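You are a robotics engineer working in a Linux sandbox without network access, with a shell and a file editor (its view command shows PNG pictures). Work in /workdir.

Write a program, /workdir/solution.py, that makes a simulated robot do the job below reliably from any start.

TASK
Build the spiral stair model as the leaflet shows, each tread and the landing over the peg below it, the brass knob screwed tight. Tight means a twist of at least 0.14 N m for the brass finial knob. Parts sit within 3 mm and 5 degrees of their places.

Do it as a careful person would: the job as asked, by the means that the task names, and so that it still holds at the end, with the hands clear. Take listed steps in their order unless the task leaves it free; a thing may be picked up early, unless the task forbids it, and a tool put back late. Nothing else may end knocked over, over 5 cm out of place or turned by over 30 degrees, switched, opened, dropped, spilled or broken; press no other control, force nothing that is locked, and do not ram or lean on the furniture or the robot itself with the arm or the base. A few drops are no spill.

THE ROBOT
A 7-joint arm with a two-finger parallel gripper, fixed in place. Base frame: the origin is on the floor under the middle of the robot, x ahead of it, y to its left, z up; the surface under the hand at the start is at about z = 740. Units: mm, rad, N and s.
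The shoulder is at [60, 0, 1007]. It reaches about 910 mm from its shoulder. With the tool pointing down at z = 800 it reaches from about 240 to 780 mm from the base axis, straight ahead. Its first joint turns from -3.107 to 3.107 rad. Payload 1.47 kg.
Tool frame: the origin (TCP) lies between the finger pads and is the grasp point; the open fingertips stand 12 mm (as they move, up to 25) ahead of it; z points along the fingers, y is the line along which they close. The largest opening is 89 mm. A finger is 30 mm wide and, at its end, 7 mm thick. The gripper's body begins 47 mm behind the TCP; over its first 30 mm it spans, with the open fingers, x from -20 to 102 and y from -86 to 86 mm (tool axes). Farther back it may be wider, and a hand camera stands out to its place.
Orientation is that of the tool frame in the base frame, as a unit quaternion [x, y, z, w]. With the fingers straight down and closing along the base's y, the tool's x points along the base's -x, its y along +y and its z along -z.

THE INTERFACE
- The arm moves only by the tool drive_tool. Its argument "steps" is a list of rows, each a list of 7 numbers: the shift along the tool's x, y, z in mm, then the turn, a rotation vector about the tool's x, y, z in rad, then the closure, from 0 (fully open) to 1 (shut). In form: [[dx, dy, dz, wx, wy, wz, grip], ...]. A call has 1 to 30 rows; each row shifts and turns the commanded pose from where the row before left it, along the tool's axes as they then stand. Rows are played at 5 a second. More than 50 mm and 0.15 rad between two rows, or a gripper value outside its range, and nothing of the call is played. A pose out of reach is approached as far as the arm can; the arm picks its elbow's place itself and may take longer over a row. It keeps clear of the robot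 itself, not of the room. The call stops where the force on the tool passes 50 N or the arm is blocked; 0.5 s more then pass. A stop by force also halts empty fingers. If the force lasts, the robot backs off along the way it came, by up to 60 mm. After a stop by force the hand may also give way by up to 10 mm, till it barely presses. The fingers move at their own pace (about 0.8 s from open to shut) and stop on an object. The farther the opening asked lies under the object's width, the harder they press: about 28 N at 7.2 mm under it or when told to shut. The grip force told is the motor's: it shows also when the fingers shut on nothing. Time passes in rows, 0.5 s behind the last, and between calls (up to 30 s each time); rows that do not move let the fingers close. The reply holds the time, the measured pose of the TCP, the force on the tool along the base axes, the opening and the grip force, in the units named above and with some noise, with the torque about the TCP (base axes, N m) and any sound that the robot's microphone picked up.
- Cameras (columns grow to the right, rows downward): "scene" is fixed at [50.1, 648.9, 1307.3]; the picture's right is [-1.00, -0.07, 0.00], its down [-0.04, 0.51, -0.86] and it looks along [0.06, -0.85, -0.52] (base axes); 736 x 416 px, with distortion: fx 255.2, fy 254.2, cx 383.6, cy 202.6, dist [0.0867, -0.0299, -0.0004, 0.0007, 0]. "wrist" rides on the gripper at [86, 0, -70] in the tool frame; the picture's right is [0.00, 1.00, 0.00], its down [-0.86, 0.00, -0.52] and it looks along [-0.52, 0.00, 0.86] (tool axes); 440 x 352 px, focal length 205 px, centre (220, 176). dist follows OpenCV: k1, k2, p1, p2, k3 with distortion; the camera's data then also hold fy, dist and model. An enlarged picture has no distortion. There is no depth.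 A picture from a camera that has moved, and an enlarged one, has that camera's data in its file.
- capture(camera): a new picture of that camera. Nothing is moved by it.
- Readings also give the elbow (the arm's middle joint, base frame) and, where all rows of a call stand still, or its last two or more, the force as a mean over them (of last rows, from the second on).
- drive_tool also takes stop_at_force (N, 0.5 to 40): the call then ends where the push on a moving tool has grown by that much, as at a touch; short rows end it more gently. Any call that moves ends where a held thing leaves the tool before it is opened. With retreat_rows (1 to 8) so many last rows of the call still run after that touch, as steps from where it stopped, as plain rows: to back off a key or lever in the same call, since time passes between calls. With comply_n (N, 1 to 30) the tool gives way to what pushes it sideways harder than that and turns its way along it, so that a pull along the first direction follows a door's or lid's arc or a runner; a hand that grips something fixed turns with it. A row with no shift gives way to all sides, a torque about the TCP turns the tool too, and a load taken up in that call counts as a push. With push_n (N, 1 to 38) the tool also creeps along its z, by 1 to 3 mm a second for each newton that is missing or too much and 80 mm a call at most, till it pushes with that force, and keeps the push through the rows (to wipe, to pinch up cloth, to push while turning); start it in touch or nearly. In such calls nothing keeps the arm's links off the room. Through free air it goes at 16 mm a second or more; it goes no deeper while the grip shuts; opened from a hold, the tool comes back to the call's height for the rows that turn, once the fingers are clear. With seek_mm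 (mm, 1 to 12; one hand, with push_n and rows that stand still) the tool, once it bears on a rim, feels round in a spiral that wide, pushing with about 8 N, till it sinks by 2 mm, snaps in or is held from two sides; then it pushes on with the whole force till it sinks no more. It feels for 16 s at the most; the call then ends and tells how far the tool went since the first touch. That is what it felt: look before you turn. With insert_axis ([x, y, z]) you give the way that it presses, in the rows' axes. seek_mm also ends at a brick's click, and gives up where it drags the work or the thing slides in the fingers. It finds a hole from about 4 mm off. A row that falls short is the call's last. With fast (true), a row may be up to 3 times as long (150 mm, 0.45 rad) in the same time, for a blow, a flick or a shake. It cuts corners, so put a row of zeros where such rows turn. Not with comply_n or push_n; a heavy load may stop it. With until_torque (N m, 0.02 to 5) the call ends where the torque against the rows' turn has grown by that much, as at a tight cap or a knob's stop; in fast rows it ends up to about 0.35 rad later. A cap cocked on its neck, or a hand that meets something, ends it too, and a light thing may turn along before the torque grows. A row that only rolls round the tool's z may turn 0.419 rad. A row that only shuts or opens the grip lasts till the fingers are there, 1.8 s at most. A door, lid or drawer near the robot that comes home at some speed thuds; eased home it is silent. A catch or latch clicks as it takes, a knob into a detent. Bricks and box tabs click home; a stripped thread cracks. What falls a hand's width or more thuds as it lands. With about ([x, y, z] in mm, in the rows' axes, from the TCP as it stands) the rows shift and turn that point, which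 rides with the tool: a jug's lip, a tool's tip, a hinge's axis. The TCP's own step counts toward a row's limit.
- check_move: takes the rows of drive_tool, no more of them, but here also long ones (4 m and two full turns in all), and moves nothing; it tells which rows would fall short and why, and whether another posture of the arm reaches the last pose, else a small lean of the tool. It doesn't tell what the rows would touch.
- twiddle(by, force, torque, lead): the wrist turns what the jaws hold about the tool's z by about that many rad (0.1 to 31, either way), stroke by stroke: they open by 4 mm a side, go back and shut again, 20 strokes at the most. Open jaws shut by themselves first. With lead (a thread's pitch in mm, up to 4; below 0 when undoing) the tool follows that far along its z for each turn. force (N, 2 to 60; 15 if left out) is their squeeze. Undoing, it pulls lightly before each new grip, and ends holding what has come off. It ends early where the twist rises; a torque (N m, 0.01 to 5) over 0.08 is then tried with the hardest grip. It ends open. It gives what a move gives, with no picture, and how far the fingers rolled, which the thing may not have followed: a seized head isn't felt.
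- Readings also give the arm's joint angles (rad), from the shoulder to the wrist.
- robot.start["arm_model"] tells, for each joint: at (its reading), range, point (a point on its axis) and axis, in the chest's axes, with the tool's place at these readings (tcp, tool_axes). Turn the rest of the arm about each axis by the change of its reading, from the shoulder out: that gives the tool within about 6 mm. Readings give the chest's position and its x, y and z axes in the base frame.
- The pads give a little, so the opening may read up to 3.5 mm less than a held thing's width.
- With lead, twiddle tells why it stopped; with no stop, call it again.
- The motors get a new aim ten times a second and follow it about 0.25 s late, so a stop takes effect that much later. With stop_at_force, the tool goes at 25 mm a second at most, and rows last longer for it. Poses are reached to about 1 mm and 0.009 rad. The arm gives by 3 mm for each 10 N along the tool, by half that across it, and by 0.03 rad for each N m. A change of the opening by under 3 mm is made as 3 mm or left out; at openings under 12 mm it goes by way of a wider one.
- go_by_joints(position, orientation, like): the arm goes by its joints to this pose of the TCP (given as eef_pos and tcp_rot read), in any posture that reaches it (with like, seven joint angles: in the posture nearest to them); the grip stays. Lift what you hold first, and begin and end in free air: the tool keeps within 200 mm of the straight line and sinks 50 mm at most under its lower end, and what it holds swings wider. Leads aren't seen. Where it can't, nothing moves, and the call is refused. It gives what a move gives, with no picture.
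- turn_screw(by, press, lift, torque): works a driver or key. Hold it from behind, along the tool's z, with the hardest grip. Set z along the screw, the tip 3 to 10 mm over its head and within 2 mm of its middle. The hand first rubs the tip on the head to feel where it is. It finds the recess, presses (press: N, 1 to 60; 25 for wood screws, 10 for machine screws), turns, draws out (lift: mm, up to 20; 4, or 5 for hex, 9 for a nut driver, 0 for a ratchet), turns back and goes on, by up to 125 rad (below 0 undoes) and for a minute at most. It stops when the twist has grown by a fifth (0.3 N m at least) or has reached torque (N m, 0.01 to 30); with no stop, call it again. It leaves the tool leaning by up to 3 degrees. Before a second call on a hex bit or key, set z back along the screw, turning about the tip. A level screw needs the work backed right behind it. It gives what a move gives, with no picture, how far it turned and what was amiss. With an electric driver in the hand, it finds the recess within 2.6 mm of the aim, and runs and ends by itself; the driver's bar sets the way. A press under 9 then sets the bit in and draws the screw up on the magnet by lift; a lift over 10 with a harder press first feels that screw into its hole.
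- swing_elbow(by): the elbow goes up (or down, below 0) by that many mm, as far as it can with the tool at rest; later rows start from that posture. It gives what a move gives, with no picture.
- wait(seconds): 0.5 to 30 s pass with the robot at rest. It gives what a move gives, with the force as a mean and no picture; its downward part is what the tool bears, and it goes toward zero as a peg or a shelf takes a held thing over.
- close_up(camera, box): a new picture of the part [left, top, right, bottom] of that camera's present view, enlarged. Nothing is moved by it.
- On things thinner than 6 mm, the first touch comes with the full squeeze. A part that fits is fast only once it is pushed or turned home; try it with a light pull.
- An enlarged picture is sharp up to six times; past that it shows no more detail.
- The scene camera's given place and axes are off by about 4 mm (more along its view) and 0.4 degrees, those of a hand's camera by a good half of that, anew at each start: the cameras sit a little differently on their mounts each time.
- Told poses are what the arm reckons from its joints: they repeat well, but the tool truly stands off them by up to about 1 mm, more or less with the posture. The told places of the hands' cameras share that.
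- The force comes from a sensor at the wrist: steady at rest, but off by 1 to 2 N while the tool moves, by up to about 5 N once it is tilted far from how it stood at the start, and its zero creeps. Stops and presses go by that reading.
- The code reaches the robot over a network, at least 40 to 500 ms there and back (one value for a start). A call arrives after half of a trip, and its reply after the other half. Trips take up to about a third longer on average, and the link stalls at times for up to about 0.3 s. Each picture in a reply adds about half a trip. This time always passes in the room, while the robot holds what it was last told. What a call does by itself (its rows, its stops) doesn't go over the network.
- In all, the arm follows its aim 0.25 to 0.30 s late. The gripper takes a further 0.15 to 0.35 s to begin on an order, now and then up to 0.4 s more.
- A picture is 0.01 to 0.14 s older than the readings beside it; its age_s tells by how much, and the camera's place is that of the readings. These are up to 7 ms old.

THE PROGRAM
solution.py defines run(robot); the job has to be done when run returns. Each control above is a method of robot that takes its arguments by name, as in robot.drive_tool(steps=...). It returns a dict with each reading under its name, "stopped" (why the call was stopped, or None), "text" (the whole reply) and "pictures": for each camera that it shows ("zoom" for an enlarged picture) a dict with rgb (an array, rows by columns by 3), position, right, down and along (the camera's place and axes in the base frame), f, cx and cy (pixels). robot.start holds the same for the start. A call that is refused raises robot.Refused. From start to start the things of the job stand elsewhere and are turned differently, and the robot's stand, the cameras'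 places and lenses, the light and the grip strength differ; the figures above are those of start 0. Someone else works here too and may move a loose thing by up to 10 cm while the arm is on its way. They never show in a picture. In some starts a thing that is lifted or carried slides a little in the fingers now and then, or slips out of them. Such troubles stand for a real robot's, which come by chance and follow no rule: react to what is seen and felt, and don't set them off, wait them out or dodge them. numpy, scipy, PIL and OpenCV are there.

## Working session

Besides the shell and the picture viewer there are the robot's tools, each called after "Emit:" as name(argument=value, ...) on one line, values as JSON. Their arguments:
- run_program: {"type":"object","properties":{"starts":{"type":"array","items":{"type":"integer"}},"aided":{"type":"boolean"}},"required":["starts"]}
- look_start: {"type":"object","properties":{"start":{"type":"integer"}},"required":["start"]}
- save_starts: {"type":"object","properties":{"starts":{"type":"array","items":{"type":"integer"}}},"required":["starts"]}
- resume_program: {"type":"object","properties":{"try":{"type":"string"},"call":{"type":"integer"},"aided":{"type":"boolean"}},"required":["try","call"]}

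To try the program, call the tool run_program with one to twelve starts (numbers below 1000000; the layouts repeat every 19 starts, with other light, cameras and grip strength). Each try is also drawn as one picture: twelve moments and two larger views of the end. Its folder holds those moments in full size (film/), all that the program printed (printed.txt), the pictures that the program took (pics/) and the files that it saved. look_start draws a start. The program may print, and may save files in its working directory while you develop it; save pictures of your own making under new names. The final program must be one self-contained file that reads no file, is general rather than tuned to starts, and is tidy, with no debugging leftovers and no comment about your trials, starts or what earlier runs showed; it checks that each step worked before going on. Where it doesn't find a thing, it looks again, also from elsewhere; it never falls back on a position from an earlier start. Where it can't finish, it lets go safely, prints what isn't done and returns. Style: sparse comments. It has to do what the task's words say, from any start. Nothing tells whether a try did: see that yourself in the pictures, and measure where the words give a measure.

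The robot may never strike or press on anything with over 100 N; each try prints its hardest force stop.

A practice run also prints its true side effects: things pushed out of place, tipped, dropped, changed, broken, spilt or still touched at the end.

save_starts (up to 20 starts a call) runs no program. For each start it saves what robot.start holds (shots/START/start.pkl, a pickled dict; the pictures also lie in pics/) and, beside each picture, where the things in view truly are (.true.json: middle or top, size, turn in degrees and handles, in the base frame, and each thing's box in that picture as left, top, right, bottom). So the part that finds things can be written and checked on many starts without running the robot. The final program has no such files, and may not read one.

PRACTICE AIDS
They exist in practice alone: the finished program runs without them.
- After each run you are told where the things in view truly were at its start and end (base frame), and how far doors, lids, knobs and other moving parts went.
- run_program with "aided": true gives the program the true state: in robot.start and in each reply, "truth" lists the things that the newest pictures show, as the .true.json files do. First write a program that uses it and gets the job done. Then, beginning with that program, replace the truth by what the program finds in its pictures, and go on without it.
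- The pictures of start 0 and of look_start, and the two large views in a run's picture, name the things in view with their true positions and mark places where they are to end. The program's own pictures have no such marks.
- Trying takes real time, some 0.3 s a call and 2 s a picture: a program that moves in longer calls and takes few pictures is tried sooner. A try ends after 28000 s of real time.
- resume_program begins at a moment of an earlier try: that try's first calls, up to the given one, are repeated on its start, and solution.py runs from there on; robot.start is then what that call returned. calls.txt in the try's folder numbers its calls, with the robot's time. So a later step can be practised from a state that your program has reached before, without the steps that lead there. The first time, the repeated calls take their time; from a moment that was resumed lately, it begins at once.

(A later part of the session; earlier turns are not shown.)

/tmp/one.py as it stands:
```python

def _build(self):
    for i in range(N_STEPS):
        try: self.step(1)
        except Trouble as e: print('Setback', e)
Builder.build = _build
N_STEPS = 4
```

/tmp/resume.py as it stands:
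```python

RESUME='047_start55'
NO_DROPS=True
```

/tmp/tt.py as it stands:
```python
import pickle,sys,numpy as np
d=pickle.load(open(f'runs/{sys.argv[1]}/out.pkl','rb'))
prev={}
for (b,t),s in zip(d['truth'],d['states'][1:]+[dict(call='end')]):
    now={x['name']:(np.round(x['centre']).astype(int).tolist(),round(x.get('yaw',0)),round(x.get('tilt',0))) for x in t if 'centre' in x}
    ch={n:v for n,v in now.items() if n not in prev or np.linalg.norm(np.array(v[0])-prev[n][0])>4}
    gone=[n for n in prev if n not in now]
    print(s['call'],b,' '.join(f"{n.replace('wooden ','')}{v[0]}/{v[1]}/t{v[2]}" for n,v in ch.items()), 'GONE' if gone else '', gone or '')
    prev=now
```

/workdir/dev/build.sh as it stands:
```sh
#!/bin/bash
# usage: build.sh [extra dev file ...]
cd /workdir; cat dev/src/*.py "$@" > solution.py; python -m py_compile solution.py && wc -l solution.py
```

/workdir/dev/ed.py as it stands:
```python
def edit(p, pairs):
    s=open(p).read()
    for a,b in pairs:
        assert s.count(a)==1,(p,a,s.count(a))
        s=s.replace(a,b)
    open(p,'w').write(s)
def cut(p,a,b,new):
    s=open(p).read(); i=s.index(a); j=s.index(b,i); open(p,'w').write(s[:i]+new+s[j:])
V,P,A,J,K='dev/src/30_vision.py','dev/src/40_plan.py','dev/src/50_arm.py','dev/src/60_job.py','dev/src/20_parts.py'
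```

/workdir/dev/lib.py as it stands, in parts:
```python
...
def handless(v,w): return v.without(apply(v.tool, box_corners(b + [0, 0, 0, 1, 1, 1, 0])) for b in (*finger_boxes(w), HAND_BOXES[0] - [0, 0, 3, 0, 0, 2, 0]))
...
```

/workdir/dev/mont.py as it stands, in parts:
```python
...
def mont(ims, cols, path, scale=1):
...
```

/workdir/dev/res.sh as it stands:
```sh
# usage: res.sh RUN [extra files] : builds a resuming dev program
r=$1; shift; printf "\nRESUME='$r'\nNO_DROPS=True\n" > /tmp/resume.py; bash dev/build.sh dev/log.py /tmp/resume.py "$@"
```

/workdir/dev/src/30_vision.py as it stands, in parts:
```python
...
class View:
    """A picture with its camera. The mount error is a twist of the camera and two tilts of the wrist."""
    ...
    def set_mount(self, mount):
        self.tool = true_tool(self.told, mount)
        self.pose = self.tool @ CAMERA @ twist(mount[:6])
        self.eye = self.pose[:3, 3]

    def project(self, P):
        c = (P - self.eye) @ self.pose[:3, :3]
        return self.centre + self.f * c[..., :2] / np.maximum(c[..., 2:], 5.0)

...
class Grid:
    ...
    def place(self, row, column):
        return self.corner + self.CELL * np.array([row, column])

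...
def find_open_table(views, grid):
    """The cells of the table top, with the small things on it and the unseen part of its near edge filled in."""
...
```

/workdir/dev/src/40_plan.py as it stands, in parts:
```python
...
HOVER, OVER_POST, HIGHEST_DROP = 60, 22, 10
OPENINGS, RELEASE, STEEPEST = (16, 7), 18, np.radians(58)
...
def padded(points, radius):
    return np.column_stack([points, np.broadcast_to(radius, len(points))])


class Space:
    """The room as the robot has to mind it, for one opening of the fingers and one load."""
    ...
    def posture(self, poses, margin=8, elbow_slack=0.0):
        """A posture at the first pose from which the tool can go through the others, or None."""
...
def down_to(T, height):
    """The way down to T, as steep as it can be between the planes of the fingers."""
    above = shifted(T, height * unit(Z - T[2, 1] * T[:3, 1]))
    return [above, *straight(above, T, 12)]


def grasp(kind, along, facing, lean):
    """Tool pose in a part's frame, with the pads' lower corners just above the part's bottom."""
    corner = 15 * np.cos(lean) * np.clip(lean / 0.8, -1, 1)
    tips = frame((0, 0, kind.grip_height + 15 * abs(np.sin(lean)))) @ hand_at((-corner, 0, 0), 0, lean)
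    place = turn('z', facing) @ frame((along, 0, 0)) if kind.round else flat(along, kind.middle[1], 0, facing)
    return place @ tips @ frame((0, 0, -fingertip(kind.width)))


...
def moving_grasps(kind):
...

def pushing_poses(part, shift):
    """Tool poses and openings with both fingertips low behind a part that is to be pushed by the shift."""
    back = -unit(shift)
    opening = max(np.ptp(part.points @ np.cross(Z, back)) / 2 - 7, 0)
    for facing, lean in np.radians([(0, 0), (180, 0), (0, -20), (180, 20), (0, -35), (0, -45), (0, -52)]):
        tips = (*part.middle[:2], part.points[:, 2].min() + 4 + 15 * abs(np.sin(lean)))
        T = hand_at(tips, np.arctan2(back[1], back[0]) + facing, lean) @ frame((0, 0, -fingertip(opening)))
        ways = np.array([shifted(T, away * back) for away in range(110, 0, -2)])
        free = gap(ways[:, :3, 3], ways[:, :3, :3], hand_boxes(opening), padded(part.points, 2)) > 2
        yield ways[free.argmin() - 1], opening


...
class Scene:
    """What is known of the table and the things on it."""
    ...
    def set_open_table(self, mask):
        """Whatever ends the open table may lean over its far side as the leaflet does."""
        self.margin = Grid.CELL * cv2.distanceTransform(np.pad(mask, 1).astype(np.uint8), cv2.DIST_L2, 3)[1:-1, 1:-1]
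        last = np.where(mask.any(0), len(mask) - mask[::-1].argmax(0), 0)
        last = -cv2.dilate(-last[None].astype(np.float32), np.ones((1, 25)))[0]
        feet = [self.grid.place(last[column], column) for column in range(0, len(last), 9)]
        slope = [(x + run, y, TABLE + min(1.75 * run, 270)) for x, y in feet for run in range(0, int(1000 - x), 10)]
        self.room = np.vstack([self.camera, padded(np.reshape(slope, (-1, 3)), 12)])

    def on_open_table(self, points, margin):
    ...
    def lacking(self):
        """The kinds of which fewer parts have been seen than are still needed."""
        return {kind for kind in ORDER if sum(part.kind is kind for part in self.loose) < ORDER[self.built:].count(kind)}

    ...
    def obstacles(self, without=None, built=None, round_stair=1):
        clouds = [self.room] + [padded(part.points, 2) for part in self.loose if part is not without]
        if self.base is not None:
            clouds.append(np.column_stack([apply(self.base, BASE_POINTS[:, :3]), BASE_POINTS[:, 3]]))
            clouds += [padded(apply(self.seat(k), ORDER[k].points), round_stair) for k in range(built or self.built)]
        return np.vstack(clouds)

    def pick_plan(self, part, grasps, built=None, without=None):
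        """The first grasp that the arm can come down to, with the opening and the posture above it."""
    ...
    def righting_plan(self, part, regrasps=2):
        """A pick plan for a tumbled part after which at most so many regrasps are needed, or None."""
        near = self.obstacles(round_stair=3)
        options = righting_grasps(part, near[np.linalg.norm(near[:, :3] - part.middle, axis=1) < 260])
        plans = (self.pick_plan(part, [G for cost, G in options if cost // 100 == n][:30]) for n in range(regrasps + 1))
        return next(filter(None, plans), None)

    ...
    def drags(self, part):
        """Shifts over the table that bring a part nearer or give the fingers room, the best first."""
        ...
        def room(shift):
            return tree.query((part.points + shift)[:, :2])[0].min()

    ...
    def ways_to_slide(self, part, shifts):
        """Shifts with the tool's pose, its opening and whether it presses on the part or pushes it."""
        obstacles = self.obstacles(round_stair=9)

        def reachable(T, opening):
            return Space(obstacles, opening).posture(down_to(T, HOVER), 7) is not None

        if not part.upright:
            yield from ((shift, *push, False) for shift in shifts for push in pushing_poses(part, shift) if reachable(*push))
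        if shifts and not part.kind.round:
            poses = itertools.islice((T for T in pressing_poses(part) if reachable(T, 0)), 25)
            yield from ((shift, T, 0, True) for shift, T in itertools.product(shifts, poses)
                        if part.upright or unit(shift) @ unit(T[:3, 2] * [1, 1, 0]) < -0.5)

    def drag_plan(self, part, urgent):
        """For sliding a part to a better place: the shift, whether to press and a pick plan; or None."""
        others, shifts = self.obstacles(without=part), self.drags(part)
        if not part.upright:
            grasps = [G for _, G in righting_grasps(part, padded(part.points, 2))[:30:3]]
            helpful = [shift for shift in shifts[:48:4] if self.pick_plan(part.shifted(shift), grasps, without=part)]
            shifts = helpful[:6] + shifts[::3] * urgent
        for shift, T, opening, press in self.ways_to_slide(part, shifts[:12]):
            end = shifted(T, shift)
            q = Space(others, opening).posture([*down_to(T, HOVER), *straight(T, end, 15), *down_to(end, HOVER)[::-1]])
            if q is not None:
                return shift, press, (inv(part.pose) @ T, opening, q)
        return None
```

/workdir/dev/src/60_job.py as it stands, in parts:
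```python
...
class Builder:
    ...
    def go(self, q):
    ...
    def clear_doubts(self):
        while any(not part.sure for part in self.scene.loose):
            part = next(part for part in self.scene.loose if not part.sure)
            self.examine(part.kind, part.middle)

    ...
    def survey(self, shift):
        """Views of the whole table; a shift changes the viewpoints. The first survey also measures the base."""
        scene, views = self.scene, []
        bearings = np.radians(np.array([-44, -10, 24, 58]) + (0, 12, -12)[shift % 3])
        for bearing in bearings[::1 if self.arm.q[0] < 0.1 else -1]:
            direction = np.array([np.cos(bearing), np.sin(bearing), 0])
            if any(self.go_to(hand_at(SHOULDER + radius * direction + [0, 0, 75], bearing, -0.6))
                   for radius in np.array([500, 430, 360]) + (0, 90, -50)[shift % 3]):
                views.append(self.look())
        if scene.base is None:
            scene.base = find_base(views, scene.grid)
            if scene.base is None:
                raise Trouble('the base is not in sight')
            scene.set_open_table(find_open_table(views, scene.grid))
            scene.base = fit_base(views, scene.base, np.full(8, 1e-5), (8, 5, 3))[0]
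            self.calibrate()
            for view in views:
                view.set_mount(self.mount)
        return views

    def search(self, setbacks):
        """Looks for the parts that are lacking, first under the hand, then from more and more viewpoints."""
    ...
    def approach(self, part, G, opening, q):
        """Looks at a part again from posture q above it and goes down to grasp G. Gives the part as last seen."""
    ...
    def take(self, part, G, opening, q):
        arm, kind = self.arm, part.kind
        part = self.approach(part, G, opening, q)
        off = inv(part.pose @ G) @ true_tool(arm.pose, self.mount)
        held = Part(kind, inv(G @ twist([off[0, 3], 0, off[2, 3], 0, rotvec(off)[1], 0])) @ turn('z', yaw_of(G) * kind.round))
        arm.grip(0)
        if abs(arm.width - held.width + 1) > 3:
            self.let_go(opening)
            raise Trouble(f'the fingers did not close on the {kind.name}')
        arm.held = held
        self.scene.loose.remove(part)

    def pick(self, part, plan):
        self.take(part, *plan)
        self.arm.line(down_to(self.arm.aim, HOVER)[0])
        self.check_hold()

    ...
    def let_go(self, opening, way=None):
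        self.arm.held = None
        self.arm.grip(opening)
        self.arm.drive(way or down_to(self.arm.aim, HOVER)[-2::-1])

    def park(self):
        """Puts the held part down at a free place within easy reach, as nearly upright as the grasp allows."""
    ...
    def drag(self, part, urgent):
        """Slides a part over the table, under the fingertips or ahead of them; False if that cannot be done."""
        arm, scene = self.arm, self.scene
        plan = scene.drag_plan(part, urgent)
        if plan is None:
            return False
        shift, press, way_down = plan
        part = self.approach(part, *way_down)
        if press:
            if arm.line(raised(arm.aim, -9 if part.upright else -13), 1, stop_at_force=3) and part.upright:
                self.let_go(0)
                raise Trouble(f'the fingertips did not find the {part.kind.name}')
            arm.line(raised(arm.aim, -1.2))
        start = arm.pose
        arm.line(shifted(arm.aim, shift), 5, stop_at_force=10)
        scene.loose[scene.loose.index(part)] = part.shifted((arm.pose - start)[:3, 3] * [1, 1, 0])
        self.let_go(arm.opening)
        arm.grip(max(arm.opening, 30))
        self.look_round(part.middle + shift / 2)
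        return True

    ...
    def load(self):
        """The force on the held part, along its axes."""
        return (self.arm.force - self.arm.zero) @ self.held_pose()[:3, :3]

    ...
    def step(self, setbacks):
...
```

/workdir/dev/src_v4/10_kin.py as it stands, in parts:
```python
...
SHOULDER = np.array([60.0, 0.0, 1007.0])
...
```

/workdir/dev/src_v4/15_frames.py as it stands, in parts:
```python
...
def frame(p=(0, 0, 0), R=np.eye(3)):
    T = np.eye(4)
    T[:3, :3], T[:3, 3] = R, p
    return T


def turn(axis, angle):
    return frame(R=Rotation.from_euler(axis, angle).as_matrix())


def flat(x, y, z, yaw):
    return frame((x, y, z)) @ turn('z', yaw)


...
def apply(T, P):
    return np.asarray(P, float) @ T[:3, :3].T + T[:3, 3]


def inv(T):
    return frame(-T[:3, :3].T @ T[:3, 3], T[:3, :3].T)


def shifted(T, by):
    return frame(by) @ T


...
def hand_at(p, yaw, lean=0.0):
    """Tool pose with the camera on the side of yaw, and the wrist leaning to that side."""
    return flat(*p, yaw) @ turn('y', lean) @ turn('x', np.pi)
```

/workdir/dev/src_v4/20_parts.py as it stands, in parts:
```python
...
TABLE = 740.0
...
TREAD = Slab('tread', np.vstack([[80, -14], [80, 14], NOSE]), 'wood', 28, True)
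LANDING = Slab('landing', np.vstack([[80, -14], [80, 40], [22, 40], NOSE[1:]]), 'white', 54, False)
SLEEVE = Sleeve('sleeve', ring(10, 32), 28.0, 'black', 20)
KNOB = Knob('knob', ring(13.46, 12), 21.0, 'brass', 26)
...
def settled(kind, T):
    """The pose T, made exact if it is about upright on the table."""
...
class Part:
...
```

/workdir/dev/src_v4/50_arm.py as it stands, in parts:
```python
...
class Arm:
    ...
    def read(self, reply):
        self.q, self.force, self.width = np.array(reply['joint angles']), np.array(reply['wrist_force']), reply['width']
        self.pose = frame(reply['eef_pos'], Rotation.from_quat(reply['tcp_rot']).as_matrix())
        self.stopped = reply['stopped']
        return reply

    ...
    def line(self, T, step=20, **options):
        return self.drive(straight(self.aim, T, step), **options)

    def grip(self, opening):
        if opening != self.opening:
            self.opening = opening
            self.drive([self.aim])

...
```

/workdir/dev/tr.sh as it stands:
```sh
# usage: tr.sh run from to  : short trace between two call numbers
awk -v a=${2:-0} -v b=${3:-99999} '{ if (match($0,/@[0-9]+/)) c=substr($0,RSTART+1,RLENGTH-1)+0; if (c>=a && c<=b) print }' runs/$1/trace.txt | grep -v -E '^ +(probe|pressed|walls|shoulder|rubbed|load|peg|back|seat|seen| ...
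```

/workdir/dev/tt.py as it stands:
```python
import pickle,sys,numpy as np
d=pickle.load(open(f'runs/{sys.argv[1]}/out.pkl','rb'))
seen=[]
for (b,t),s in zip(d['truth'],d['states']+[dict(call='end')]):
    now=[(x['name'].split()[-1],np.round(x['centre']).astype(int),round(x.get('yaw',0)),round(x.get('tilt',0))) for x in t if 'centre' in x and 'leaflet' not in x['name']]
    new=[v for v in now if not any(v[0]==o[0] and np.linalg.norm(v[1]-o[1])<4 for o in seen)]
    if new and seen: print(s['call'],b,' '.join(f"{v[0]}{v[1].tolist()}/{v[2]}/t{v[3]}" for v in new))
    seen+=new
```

View /workdir/pics/m.png

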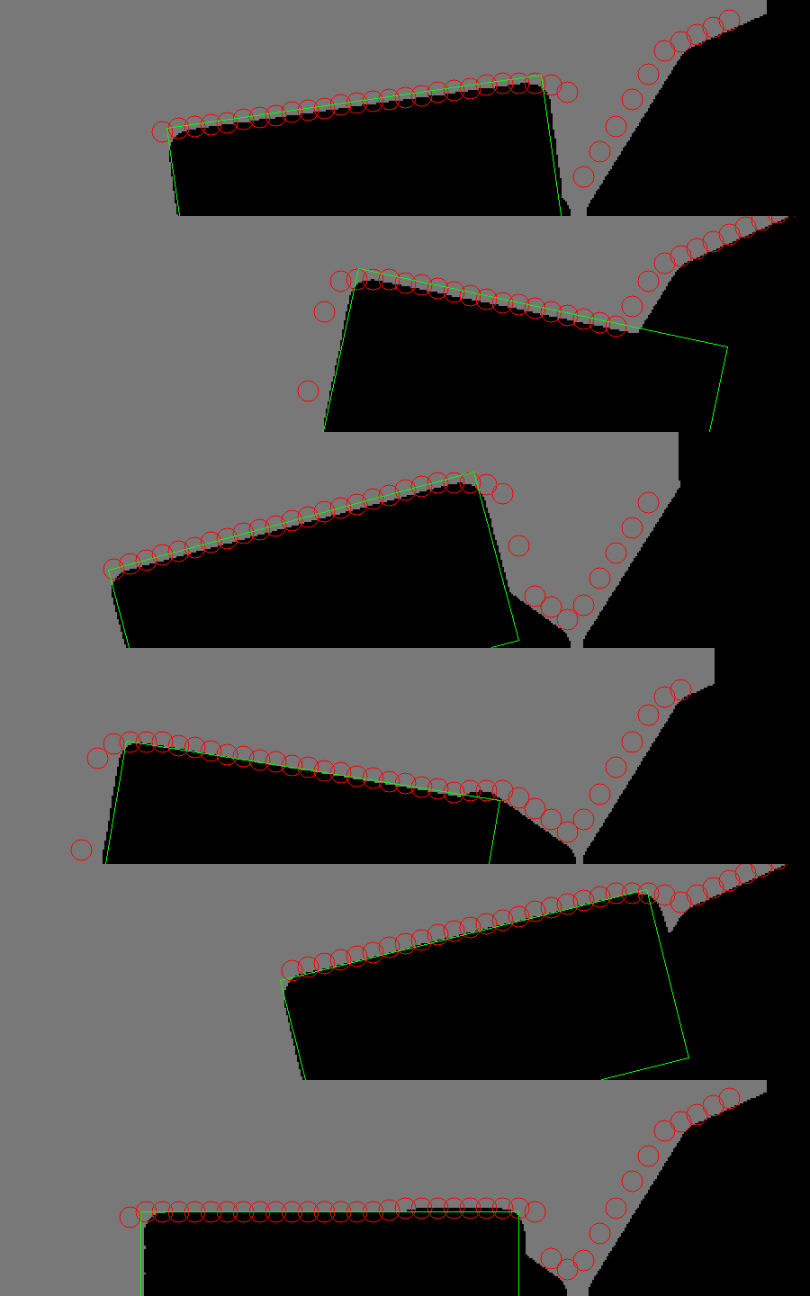

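```bash
cd /workdir; cat > dev/t_leaf.py <<'E'
exec(open('/workdir/dev/lib.py').read())
import collections
L=pickle.load(open('dev/leaflets.pkl','rb')); rng=np.random.default_rng(int(sys.argv[3]) if len(sys.argv)>3 else 0)
ATT={'sleeve':(SLEEVE,turn('x',np.pi/2)),'knob':(KNOB,turn('x',np.pi/2)),'side':(TREAD,turn('x',-np.pi/2)),'over':(TREAD,turn('x',np.radians(161))),'flat':(TREAD,np.eye(4)),
     'upsleeve':(SLEEVE,np.eye(4)),'lflat':(LANDING,np.eye(4)),'lover':(LANDING,turn('x',np.pi))}
D={i:pickle.load(open(L[i][0],'rb')) for i in L}
D={i:dict(base=d['base'],margin=d['margin']) for i,d in D.items()}
def case(name):
    kind,A=ATT[name]
    while True:
        i=rng.choice(list(L)); t=L[i][1]; F=flat(*t['centre'][:2],TABLE,np.radians(t['yaw']))@frame((0,-96.5+3,0))
        T=turn('z',rng.uniform(0,7))@A@frame(-kind.middle); P=apply(T,kind.points)
        T=F@shifted(T,(rng.uniform(-210,210),-P[:,1].max()-rng.choice([0,0,8,20]),-P[:,2].min()))
        p=Part(kind,settled(kind,T))
        if np.linalg.norm((p.middle-SHOULDER)[:2])<860: break
    S=Scene(np.array([50,900,1400.])); S.base=D[i]['base']; S.set_open_table(D[i]['margin']>0); S.loose=[p]; S.built=rng.choice([0,12])
    return i,S,p,F
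for name in sys.argv[1].split(','):
    c=collections.Counter(); t0=time.time(); bad=[]
    for n in range(int(sys.argv[2])):
        i,S,p,F=case(name)
        plan=S.pick_plan(p,moving_grasps(p.kind)) if p.upright else S.righting_plan(p)
        if plan: c['pick']+=1; continue
        plan=S.drag_plan(p,True)
        c['none' if plan is None else f'drag{plan[1]}']+=1
        if plan is None: bad.append((int(i),int(S.built),*p.middle[:2].round().astype(int).tolist(),int(np.linalg.norm((p.middle-SHOULDER)[:2])),len(S.drags(p))))
    print(name,dict(c),round(time.time()-t0),bad[:8],flush=True)
E
(python dev/t_leaf.py sleeve,knob,upsleeve,lover 16 > /tmp/a.txt &  python dev/t_leaf.py side,over,flat,lflat 16 > /tmp/b.txt; wait); cat /tmp/a.txt /tmp/b.txt
```

```text
sleeve {'none': 8, 'pick': 8} 54 [(2, 12, 850, 176, 809, 242), (5, 12, 852, 177, 811, 261), (3, 0, 817, 397, 855, 259), (11, 12, 837, 359, 856, 239), (17, 0, 879, 182, 838, 225), (8, 0, 867, 215, 834, 215), (0, 0, 859, 292, 850, 143), (10, 12, 856, 287, 846, 162)]
knob {'none': 10, 'pick': 6} 76 [(3, 12, 823, 211, 792, 272), (0, 12, 870, 88, 815, 300), (7, 0, 857, 87, 802, 109), (17, 0, 876, 260, 856, 255), (10, 0, 864, 226, 835, 180), (9, 12, 845, 302, 841, 186), (2, 12, 848, 285, 837, 176), (8, 12, 865, 15, 805, 260)]
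upsleeve {'pick': 7, 'none': 9} 28 [(5, 12, 869, 258, 849, 213), (15, 12, 825, 130, 776, 240), (12, 0, 860, 129, 809, 246), (2, 0, 855, 247, 832, 166), (13, 0, 867, 142, 818, 202), (2, 0, 857, 193, 819, 162), (16, 0, 887, 232, 859, 203), (2, 12, 848, 220, 818, 242)]
lover {'pick': 8, 'dragTrue': 8} 46 []
side {'pick': 10, 'dragTrue': 6} 43 []
over {'dragTrue': 11, 'none': 1, 'pick': 4} 112 [(14, 12, 818, 397, 856, 166)]
flat {'pick': 8, 'dragTrue': 8} 31 []
lflat {'dragTrue': 12, 'pick': 4} 42 []
```

```bash
cd /workdir; python - <<'E'
s=open('dev/t_leaf.py').read()
s=s.replace("    return i,S,p,F","""    if os.environ.get('EXACT'):
        r=float(os.environ['EXACT'])
        S.room=np.vstack([S.camera,padded(apply(F,[(x,u,1.75*u) for x in range(-210,211,5) for u in np.arange(0,30,2.5)]),r),padded(apply(F,[(x,u,1.75*u) for x in range(-210,211,18) for u in np.arange(35,150,10)]),12)])
    return i,S,p,F""").replace("import collections","import collections,os")
s=s.replace("        if plan: c['pick']+=1; continue\n","        if plan: c['pick']+=1; continue\n        if p.upright and p.kind.round and S.righting_plan(p): c['right']+=1; continue\n")
open('dev/t_leaf.py','w').write(s)
E
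(EXACT=4 python dev/t_leaf.py sleeve,knob,upsleeve 16 > /tmp/a.txt &  EXACT=7 python dev/t_leaf.py sleeve,knob,upsleeve 16 > /tmp/b.txt; wait); cat /tmp/a.txt /tmp/b.txt
```

```text
sleeve {'pick': 14, 'none': 2} 43 [(5, 12, 852, 177, 811, 260), (10, 12, 856, 287, 846, 257)]
knob {'none': 10, 'pick': 6} 105 [(3, 12, 823, 211, 792, 272), (0, 12, 870, 88, 815, 297), (7, 0, 857, 87, 802, 269), (17, 0, 876, 260, 856, 274), (9, 12, 845, 302, 841, 259), (15, 0, 825, 164, 782, 244), (2, 12, 848, 285, 837, 257), (8, 12, 865, 15, 805, 258)]
upsleeve {'pick': 16} 26 []
sleeve {'pick': 12, 'none': 4} 46 [(5, 12, 852, 177, 811, 260), (11, 12, 837, 359, 856, 259), (0, 0, 859, 292, 850, 285), (10, 12, 856, 287, 846, 257)]
knob {'none': 10, 'pick': 6} 102 [(3, 12, 823, 211, 792, 272), (0, 12, 870, 88, 815, 297), (7, 0, 857, 87, 802, 269), (17, 0, 876, 260, 856, 274), (10, 0, 864, 226, 835, 272), (9, 12, 845, 302, 841, 259), (2, 12, 848, 285, 837, 257), (8, 12, 865, 15, 805, 258)]
upsleeve {'pick': 14, 'right': 1, 'none': 1} 37 [(2, 0, 855, 247, 832, 252)]
```

```bash
cd /workdir; python - <<'E'
import sys; sys.path.insert(0,'dev')
from ed import *
edit(P,[('''def pushing_poses(part, shift):''','''def pinching_poses(part):
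    """Tool poses and openings with the fingers on both sides of a round part, however it lies."""
    for G in moving_grasps(KNOB):
        T = flat(*part.middle[:2], TABLE, 0) @ G
        yield T, 2 * np.abs(apply(inv(T), part.points)[:, 1]).max() + OPENINGS[-1]


def pushing_poses(part, shift):'''),
('''"""Shifts with the tool's pose, its opening and whether it presses on the part or pushes it."""''','''"""Shifts with the tool's pose, its opening and how it takes the part along."""'''),
('''        if not part.upright:
            yield from ((shift, *push, False) for''','''        if shifts and part.kind.round:
            pinches = itertools.islice((pinch for pinch in pinching_poses(part) if reachable(*pinch)), 10)
            yield from ((shift, *pinch, 'pinch') for shift, pinch in itertools.product(shifts, pinches))
        if not part.upright:
            yield from ((shift, *push, 'push') for'''),
("yield from ((shift, T, 0, True) for","yield from ((shift, T, 0, 'press') for"),
("the shift, whether to press and a pick plan; or None.","the shift, how it is taken along and a pick plan; or None."),
("for shift, T, opening, press in self","for shift, T, opening, how in self"),
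("return shift, press, (inv","return shift, how, (inv")])
edit(J,[('"""Slides a part over the table, under the fingertips or ahead of them; False','"""Slides a part over the table, under, between or ahead of the fingertips; False'),
("""        shift, press, way_down = plan
        part = self.approach(part, *way_down)
        if press:
""","""        shift, how, (G, opening, q) = plan
        part = self.approach(part, G, opening, q)
        if how == 'pinch':
            arm.grip(0)
        elif how == 'press':
"""),
("        self.let_go(arm.opening)\n        arm.grip(max(arm.opening, 30))","        self.let_go(opening)\n        arm.grip(max(opening, 30))")])
s=open('dev/t_leaf.py').read().replace("        if p.upright and p.kind.round and S.righting_plan(p): c['right']+=1; continue\n","")
open('dev/t_leaf.py','w').write(s)
E
(python dev/t_leaf.py sleeve,knob,upsleeve 16 > /tmp/a.txt &  EXACT=7 python dev/t_leaf.py sleeve,knob,upsleeve 16 > /tmp/b.txt; wait); cat /tmp/a.txt /tmp/b.txt
```

```text
sleeve {'none': 3, 'pick': 8, 'dragpinch': 5} 54 [(2, 12, 850, 176, 809, 242), (3, 0, 817, 397, 855, 259), (17, 0, 879, 182, 838, 225)]
knob {'none': 6, 'dragpinch': 4, 'pick': 6} 75 [(3, 12, 823, 211, 792, 272), (7, 0, 857, 87, 802, 109), (17, 0, 876, 260, 856, 255), (10, 0, 864, 226, 835, 180), (2, 12, 848, 285, 837, 176), (0, 12, 881, 140, 832, 255)]
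upsleeve {'pick': 7, 'none': 9} 33 [(5, 12, 869, 258, 849, 213), (15, 12, 825, 130, 776, 240), (12, 0, 860, 129, 809, 246), (2, 0, 855, 247, 832, 166), (13, 0, 867, 142, 818, 202), (2, 0, 857, 193, 819, 162), (16, 0, 887, 232, 859, 203), (2, 12, 848, 220, 818, 242)]
sleeve {'pick': 12, 'dragpinch': 4} 46 []
knob {'none': 3, 'dragpinch': 7, 'pick': 6} 93 [(3, 12, 823, 211, 792, 272), (17, 0, 876, 260, 856, 274), (0, 12, 881, 140, 832, 247)]
upsleeve {'pick': 14, 'none': 2} 29 [(15, 12, 825, 130, 776, 240), (2, 0, 855, 247, 832, 252)]
```

```bash
cd /workdir; cat >> dev/lib.py <<'E'
def load_pic(path):
    p=json.load(open(path.replace('.png','.json'))); p['rgb']=cv2.imread(path)[:,:,::-1].copy(); return p
E
cat > /tmp/t4.py <<'E'
exec(open('/workdir/dev/lib.py').read())
from mont import mont
L=pickle.load(open('dev/leaflets.pkl','rb')); ims=[]
for i in (18,6):
    f,t=L[i]; d=pickle.load(open(f,'rb'))
    F=flat(*t['centre'][:2],TABLE,np.radians(t['yaw']))@frame((0,-96.5,0))
    for path in sorted(glob.glob(f.replace('out.pkl','pics/*wrist.png')))[2:4]:
        p=load_pic(path); v=View(p,d['mount'],d['tint']); im=cv2.resize(p['rgb'],None,fx=1.5,fy=1.5)
        for s,c in ((1.75,(255,0,0)),(1.98,(0,255,0))):
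            uv=(v.project(apply(F,[(x,h/s,h) for x,h in ((-210,200),(-210,0),(210,0),(210,200))]))+.5)*1.5-.5
            cv2.polylines(im,[np.round(uv*16).astype(np.int32)],False,c,1,cv2.LINE_AA,4)
        ims.append(im[:300])
mont(ims,2,'pics/m.png')
E
python /tmp/t4.py
```

```text
(no output)
```

View /workdir/pics/m.png

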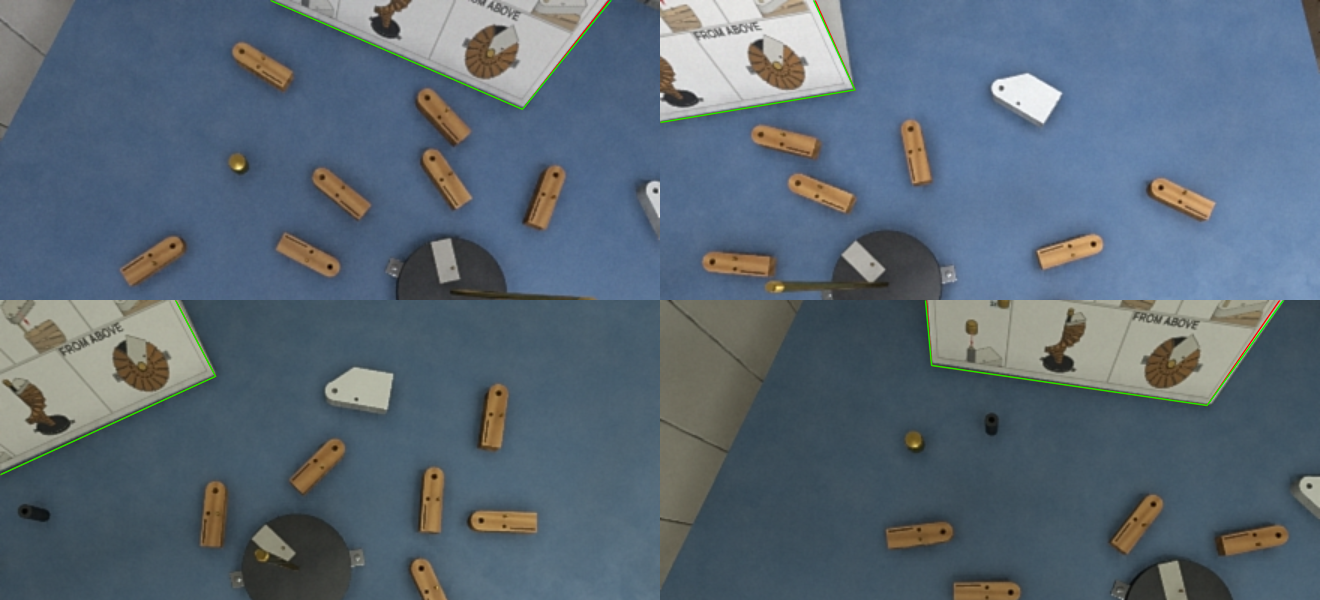

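```bash
cd /workdir; cat > /tmp/t5.py <<'E'
exec(open('/workdir/dev/lib.py').read())
L=pickle.load(open('dev/leaflets.pkl','rb')); import re
G=Scene(np.zeros(3)).grid
for f in sorted(glob.glob('runs/0[34]*/out.pkl'))[-46:]:
    i=int(re.search(r'start(\d+)',f)[1])%19
    if i not in L: continue
    d=pickle.load(open(f,'rb'))
    if not d['states'] or d['states'][0]['call']: continue
    t=L[i][1]; F=flat(*t['centre'][:2],TABLE,np.radians(t['yaw']))@frame((0,-96.5,0)); row=[]
    for mount in (np.zeros(8),d['mount']):
        views=[handless(View(load_pic(p),mount,d['tint']),89) for p in sorted(glob.glob(f.replace('out.pkl','pics/*wrist.png')))[1:5]]
        mask=find_open_table(views,G)
        last=np.where(mask.any(0),len(mask)-mask[::-1].argmax(0),0)
        P=apply(inv(F),[(*G.place(last[c],c),TABLE) for c in range(len(last))]); P=P[(np.abs(P[:,0])<180)&(P[:,0]>-60)&(np.abs(P[:,1])<40)]
        row.append(np.percentile(P[:,1],[0,50,100]).round(0))
    print(f[5:16],*row,end=' | ' if len(sys.argv)>1 else '\n')
E
python /tmp/t5.py | paste - - 
```

```text
030_start33 [0. 2. 3.] [0. 2. 5.]	030_start34 [0. 2. 5.] [0. 3. 5.]
030_start35 [-1.  1.  2.] [1. 3. 4.]	030_start37 [-2. -2.  0.] [0. 2. 2.]
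032_start0/ [5. 6. 7.] [1. 2. 3.]	034_start0/ [5. 6. 7.] [1. 2. 3.]
034_start2/ [-2. -0.  3.] [-1.  2.  7.]	034_start3/ [2. 6. 8.] [2. 4. 6.]
034_start4/ [ 7.  8. 10.] [2. 3. 5.]	035_start0/ [5. 6. 7.] [1. 2. 4.]
035_start2/ [-3. -0.  3.] [-1.  1.  6.]	035_start3/ [3. 5. 7.] [2. 4. 6.]
035_start5/ [0. 2. 3.] [1. 2. 5.]	040_start44 [5. 6. 7.] [1. 3. 4.]
040_start45 [-1.  1.  3.] [1. 3. 5.]	040_start46 [1. 2. 3.] [1. 2. 4.]
040_start47 [1. 3. 5.] [-1.  1.  5.]	040_start48 [5. 7. 9.] [0. 2. 4.]
040_start49 [0. 3. 5.] [0. 2. 4.]	043_start10 [2. 3. 5.] [1. 3. 5.]
043_start12 [-5. -4. -2.] [-1.  1.  4.]	043_start6/ [-2. -1.  1.] [-1.  1.  2.]
043_start7/ [0. 2. 4.] [2. 3. 5.]	044_start13 [-1.  1.  4.] [-1.  1.  2.]
044_start14 [-2. -0.  1.] [1. 4. 6.]	044_start8/ [2. 4. 7.] [-1.  1.  2.]
044_start9/ [-0.  2.  4.] [-1.  1.  4.]	047_start53 [-0.  3.  5.] [1. 3. 5.]
047_start54 [-2. -0.  1.] [-0.  2.  4.]	047_start55 [-1.  0.  5.] [1. 2. 4.]
047_start56 [0. 0. 0.] [0. 2. 2.]	
```

```bash
cd /workdir; python - <<'E'
import sys; sys.path.insert(0,'dev')
from ed import *
edit(P,[('''        feet = [self.grid.place(last[column], column) for column in range(0, len(last), 9)]
        slope = [(x + run, y, TABLE + min(1.75 * run, 270)) for x, y in feet for run in range(0, int(1000 - x), 10)]
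        self.room = np.vstack([self.camera, padded(np.reshape(slope, (-1, 3)), 12)])
''','''        feet = [self.grid.place(row, column) for column, row in enumerate(last)]
        tiers = [(run, 3, 6) for run in range(0, 30, 3)] + [(run, 9, 12) for run in range(35, 830, 10)]
        slope = [(x + run, y, TABLE + min(1.75 * run, 270), radius)
                 for run, spacing, radius in tiers for x, y in feet[::spacing] if x + run < 1000]
        self.room = np.vstack([self.camera, *slope])
''')])
edit(J,[("""                view.set_mount(self.mount)
""","""                view.set_mount(self.mount)
            scene.set_open_table(find_open_table(views, scene.grid))
""")])
s=open('dev/t_leaf.py').read()
s=s.replace("D={i:dict(base=d['base'],margin=d['margin']) for i,d in D.items()}","""G0=Scene(np.zeros(3)).grid
D={i:dict(base=d['base'],margin=find_open_table([handless(View(load_pic(p),d['mount'],d['tint']),89) for p in sorted(glob.glob(L[i][0].replace('out.pkl','pics/*wrist.png')))[1:5]],G0)) for i,d in D.items()}""").replace("-96.5+3","-96.5+1")
open('dev/t_leaf.py','w').write(s)
E
(python dev/t_leaf.py sleeve,upsleeve 30 > /tmp/a.txt &  python dev/t_leaf.py knob 30 > /tmp/b.txt; wait); cat /tmp/a.txt /tmp/b.txt
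```

```text
sleeve {'pick': 20, 'dragpinch': 9, 'none': 1} 133 [(17, 0, 871, 260, 851, 271)]
upsleeve {'none': 4, 'pick': 26} 51 [(0, 12, 885, 140, 836, 233), (2, 0, 853, 247, 830, 252), (13, 0, 865, 141, 816, 215), (15, 12, 830, 196, 794, 207)]
knob {'pick': 20, 'dragpinch': 9, 'none': 1} 143 [(17, 0, 874, 260, 854, 274)]
```

```bash
cd /workdir; cat > /tmp/few.py <<'E'


_bb = Builder.step
def _few(self, *a):
    if self.scene.built >= 1: raise SystemError('enough')
    return _bb(self, *a)
Builder.step = _few
_r2 = run
def run(robot):
    try: _r2(robot)
    except SystemError: pass
E
bash dev/build.sh dev/log.py /tmp/few.py
```

```text
2102 solution.py
```

Emit:
run_program(starts=[115], aided=true)

```text
start 115: the program ran to its end; ended at 239 s after 124 calls; force stops 0; side effects: none; picture: runs/051_start115/film.png
truly, at the start (base frame, mm): stair tread middle [742.0, 203.0, 751.0], turned -61.0 degrees; stair tread middle [702.0, -127.0, 751.0], turned 177.0 degrees; stair tread middle [501.0, -51.0, 751.0], turned -98.0 degrees; stair tread middle [500.0, -422.0, 751.0], turned -1.0 degrees; stair tread middle [693.0, 94.0, 751.0], turned 16.0 degrees; stair tread middle [463.0, -272.0, 751.0], turned 105.0 degrees; stair tread middle [516.0, 303.0, 751.0], turned 141.0 degrees; stair tread middle [613.0, -321.0, 751.0], turned 52.0 degrees; stair tread middle [439.0, 183.0, 751.0], turned 154.0 degrees; stair tread middle [546.0, -168.0, 751.0], turned 90.0 degrees; stair tread middle [407.0, 4.0, 751.0], turned -110.0 degrees; stair tread middle [733.0, -45.0, 751.0], turned 91.0 degrees; stair landing middle [745.0, -270.0, 747.0], turned 169.0 degrees; newel sleeve middle [821.0, 30.0, 754.0], turned 119.0 degrees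; brass finial knob middle [597.0, 152.0, 750.0], turned 145.0 degrees
truly, at the end (base frame, mm): stair tread middle [626.0, 237.0, 751.0], turned -61.0 degrees; stair tread middle [411.0, -149.0, 751.0], turned 178.0 degrees; stair tread middle [632.0, -31.0, 765.0], turned 36.0 degrees; stair tread middle [500.0, -422.0, 751.0], turned -1.0 degrees; stair tread middle [693.0, 94.0, 751.0], turned 16.0 degrees; stair tread middle [463.0, -272.0, 751.0], turned 105.0 degrees; stair tread middle [516.0, 303.0, 751.0], turned 141.0 degrees; stair tread middle [613.0, -321.0, 751.0], turned 52.0 degrees; stair tread middle [439.0, 183.0, 751.0], turned 154.0 degrees; stair tread middle [362.0, -269.0, 751.0], turned 90.0 degrees; stair tread middle [407.0, 4.0, 751.0], turned -110.0 degrees; stair tread middle [733.0, -45.0, 751.0], turned 91.0 degrees; stair landing middle [745.0, -270.0, 747.0], turned 169.0 degrees; newel sleeve middle [675.0, 164.0, 754.0], turned 114.0 degrees; brass finial knob middle [597.0, 152.0, 750.0], turned 145.0 degrees; leaflet middle [980.0, 214.0, 873.0], turned -91.0 degrees
built 1 
1 yaw -0.1 maxpos 0.9
```

```bash
cd /workdir; bash dev/tr.sh 051_start115; python dev/tt.py 051_start115
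```

```text
> survey 0 @0
  > calibrate  @8
< survey [4]
> pick tread[ 703. -130.]/177 (T[33.   0.  27.3],44,) @29
> park  @36
< park tread[ 410. -148.]/177
> pick tread[ 545. -169.]/90 (T[33.   0.  27.3],44,) @43
> park  @50
< park tread[ 362. -268.]/90
> pick sleeve[820.  31.]/0 (T[-1.8  0.  36.2],36,) @57
> park  @64
< park sleeve[674. 164.]/0
> pick tread[742. 202.]/-61 (T[33.   0.  27.3],44,) @72
> park  @78
< park tread[626. 236.]/-61
> pick tread[499. -53.]/-98 (T[68.9  0.  29.2],44,) @85
> fit_on 0 @92
  hold change [-8.75  0.79  0.68] rot [ 0.24  0.15 -0.51] w=28.0
43 0 tread[362, -269, 751]/90/t0
57 0 sleeve[675, 164, 754]/114/t0 knob[597, 152, 750]/145/t0
72 0 tread[626, 237, 751]/-61/t0
85 1 tread[632, -31, 765]/36/t0
```

```bash
cd /workdir; sed -n 61,67p runs/050_start115/calls.txt; grep -n '^step' runs/051_start115/trace.txt; cat > /tmp/fix.py <<'E'


_bi2 = Builder.__init__
def _init2(self, robot):
    _bi2(self, robot)
    self.scene.loose = [p for p in self.scene.loose if p.kind is not SLEEVE]; self.dropped = True
    self.arm.aim, self.arm.opening = self.arm.pose, 0
Builder.__init__ = _init2
E
sed -i 's/N_STEPS = 4/N_STEPS = 4/' /tmp/one.py; bash dev/res.sh 051_start115 /tmp/fix.py /tmp/one.py
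```

```text
61 124.6 s drive_tool
62 126.1 s drive_tool
63 127.7 s drive_tool
64 129.6 s go_by_joints
65 129.9 s capture
66 136.4 s go_by_joints
67 138.4 s drive_tool
1:step @0 built 0 loose 0
8:step @43 built 0 loose 15
12:step @57 built 0 loose 15
16:step @72 built 0 loose 15
20:step @85 built 0 loose 15
2109 solution.py
```

Emit:
resume_program(try="050_start115", call=64, aided=true)

```text
start 115: the program ran to its end; ended at 359 s after 114 calls; force stops 0; side effects: none; picture: runs/052_start115/film.png
truly, at the start (base frame, mm): stair tread middle [742.0, 203.0, 751.0], turned -61.0 degrees; stair tread middle [702.0, -127.0, 751.0], turned 177.0 degrees; stair tread middle [501.0, -51.0, 751.0], turned -98.0 degrees; stair tread middle [500.0, -422.0, 751.0], turned -1.0 degrees; stair tread middle [693.0, 94.0, 751.0], turned 16.0 degrees; stair tread middle [463.0, -272.0, 751.0], turned 105.0 degrees; stair tread middle [516.0, 303.0, 751.0], turned 141.0 degrees; stair tread middle [613.0, -321.0, 751.0], turned 52.0 degrees; stair tread middle [439.0, 183.0, 751.0], turned 154.0 degrees; stair tread middle [546.0, -168.0, 751.0], turned 90.0 degrees; stair tread middle [407.0, 4.0, 751.0], turned -110.0 degrees; stair tread middle [733.0, -45.0, 751.0], turned 91.0 degrees; stair landing middle [745.0, -270.0, 747.0], turned 169.0 degrees; newel sleeve middle [821.0, 30.0, 754.0], turned 119.0 degrees; brass finial knob middle [597.0, 152.0, 750.0], turned 145.0 degrees
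truly, at the end (base frame, mm): stair tread middle [650.0, 237.0, 751.0], turned -61.0 degrees; stair tread middle [412.0, -148.0, 751.0], turned 177.0 degrees; stair tread middle [631.0, -31.0, 765.0], turned 36.0 degrees; stair tread middle [500.0, -422.0, 751.0], turned -1.0 degrees; stair tread middle [693.0, 94.0, 751.0], turned 16.0 degrees; stair tread middle [463.0, -272.0, 751.0], turned 105.0 degrees; stair tread middle [516.0, 303.0, 751.0], turned 141.0 degrees; stair tread middle [613.0, -321.0, 751.0], turned 52.0 degrees; stair tread middle [439.0, 183.0, 751.0], turned 154.0 degrees; stair tread middle [555.0, -244.0, 751.0], turned 134.0 degrees; stair tread middle [407.0, 4.0, 751.0], turned -110.0 degrees; stair tread middle [733.0, -45.0, 751.0], turned 91.0 degrees; stair landing middle [745.0, -270.0, 747.0], turned 169.0 degrees; newel sleeve middle [570.0, 340.0, 754.0], turned -19.0 degrees; brass finial knob middle [597.0, 152.0, 750.0], turned 145.0 degrees; leaflet middle [980.0, 214.0, 873.0], turned -91.0 degrees
built 1 
1 yaw -0.1 maxpos 0.3
```

```bash
cd /workdir; head -1 runs/052_start115/trace.txt; bash dev/tr.sh 052_start115; python dev/tt.py 052_start115
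```

```text
resumed at 72 140.9 129.6
resumed at 72 140.9 129.6
> examine sleeve [864.  20. 752.] @74
  found n4 (array([861.5,  18.1, 748.8]), 91) true [([862.0, 19.0, 749.0], 90)]
> pick sleeve[862.  18.]/54/t89 (T[20.5  6.1 -0.6],36,) @84
> park  @90
< park sleeve[626. 236.]/168/t90?
> examine sleeve [626. 236. 750.] @97
  found n4 (array([625.1, 236.2, 749.1]), 90) true [([626.0, 237.0, 749.0], 90)]
> pick sleeve[625. 236.]/49/t90 (T[-14.7  15.1  18.6],36,) @107
> park  @113
< park sleeve[578. 332.]/-41/t20?
> examine sleeve [578. 332. 757.] @121
  found n4 (array([569.3, 339.1, 754.1]), 180) true [([570.0, 340.0, 754.0], 180)]
> pick tread[743. 201.]/-61 (T[33.   0.  27.3],44,) @132
> park  @138
< park tread[650. 236.]/-61
> pick tread[499. -53.]/-98 (T[68.9  0.  29.2],44,) @145
> fit_on 0 @153
  hold change [-9.39  0.77  0.88] rot [ 0.06  0.1  -0.49] w=28.0
Not done, still to be fitted: tread, tread, tread, tread, tread, tread, tread, tread, tread, tread, tread, landing, sleeve, knob.
97 0 sleeve[626, 237, 749]/49/t90
121 0 sleeve[570, 340, 754]/-19/t180
145 0 tread[650, 237, 751]/-61/t0
end 1 tread[631, -31, 765]/36/t0
```

```bash
cd /workdir; cat > dev/inj3.py <<'E'


# dev only: lays the round parts on their sides in front of the leaflet
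def _lay(self, kind, rng):
    arm, scene = self.arm, self.scene
    part = next(p for p in scene.loose if p.kind is kind)
    plan = scene.pick_plan(part, [grasp(kind, 0, f, l) for l in (0.45, 0.3, 0) for f in np.radians(np.arange(0, 360, 20))])
    if plan is None: return
    self.pick(part, plan)
    feet = scene.room[(scene.room[:, 2] < TABLE + 1) & (scene.room[:, 3] == 6), :3]
    feet = feet[np.linalg.norm((feet - SHOULDER)[:, :2], axis=1) < 860]
    others = np.vstack([p.points for p in scene.loose])
    for _ in range(600 * (len(feet) > 0)):
        spot = feet[rng.integers(len(feet))] - [rng.uniform(15, 34), 0, 0]
        if cKDTree(others).query(spot)[0] < 40: continue
        T = hand_at((0, 0, 0), rng.uniform(-1, 1), -0.9); P = apply(T, arm.held.points)
        T = shifted(T, (*(spot - apply(T, arm.held.middle))[:2], TABLE + 7 - P[:, 2].min()))
        q = Space(scene.obstacles(), arm.width + 8, arm.held).posture(down_to(T, HOVER), 8)
        if q is not None:
            self.go(q); arm.line(T, stop_at_force=5); self.let_go(arm.width + 8); self.dropped = True
            scene.loose.append(Part(kind, flat(*spot[:2], TABLE, 0), sure=False)); print('LAID', kind.name, spot.round()); return
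    self.park()
_first = set()
_rp = Scene.righting_plan
def _righting(self, part, *a):
    if part.kind not in _first:
        _first.add(part.kind)
        if self.drag_plan(part, True): return None
    return _rp(self, part, *a)
Scene.righting_plan = _righting
_dp = Scene.drag_plan
def _drag_plan(self, *a):
    r = _dp(self, *a); print('   how', r and (r[0].round(), r[1], round(r[2][1]))); return r
Scene.drag_plan = _drag_plan
def _build(self):
    self.search(0); rng = np.random.default_rng(int(abs(self.scene.base[0, 3]) * 1000))
    for kind in (SLEEVE, KNOB):
        try: _lay(self, kind, rng)
        except Trouble as e: print('Setback in lay', e)
        self.clear_doubts()
    for i in range(16):
        if not self.scene.lacking() and all(p.upright and p.sure for p in self.scene.loose) or self.scene.built > 1: break
        try:
            self.clear_doubts()
            if self.scene.lacking() or not all(p.upright for p in self.scene.loose): self.step(1)
        except Trouble as e: print('Setback', e)
Builder.build = _build
E
bash dev/build.sh dev/log.py dev/inj3.py
```

```text
2138 solution.py
```

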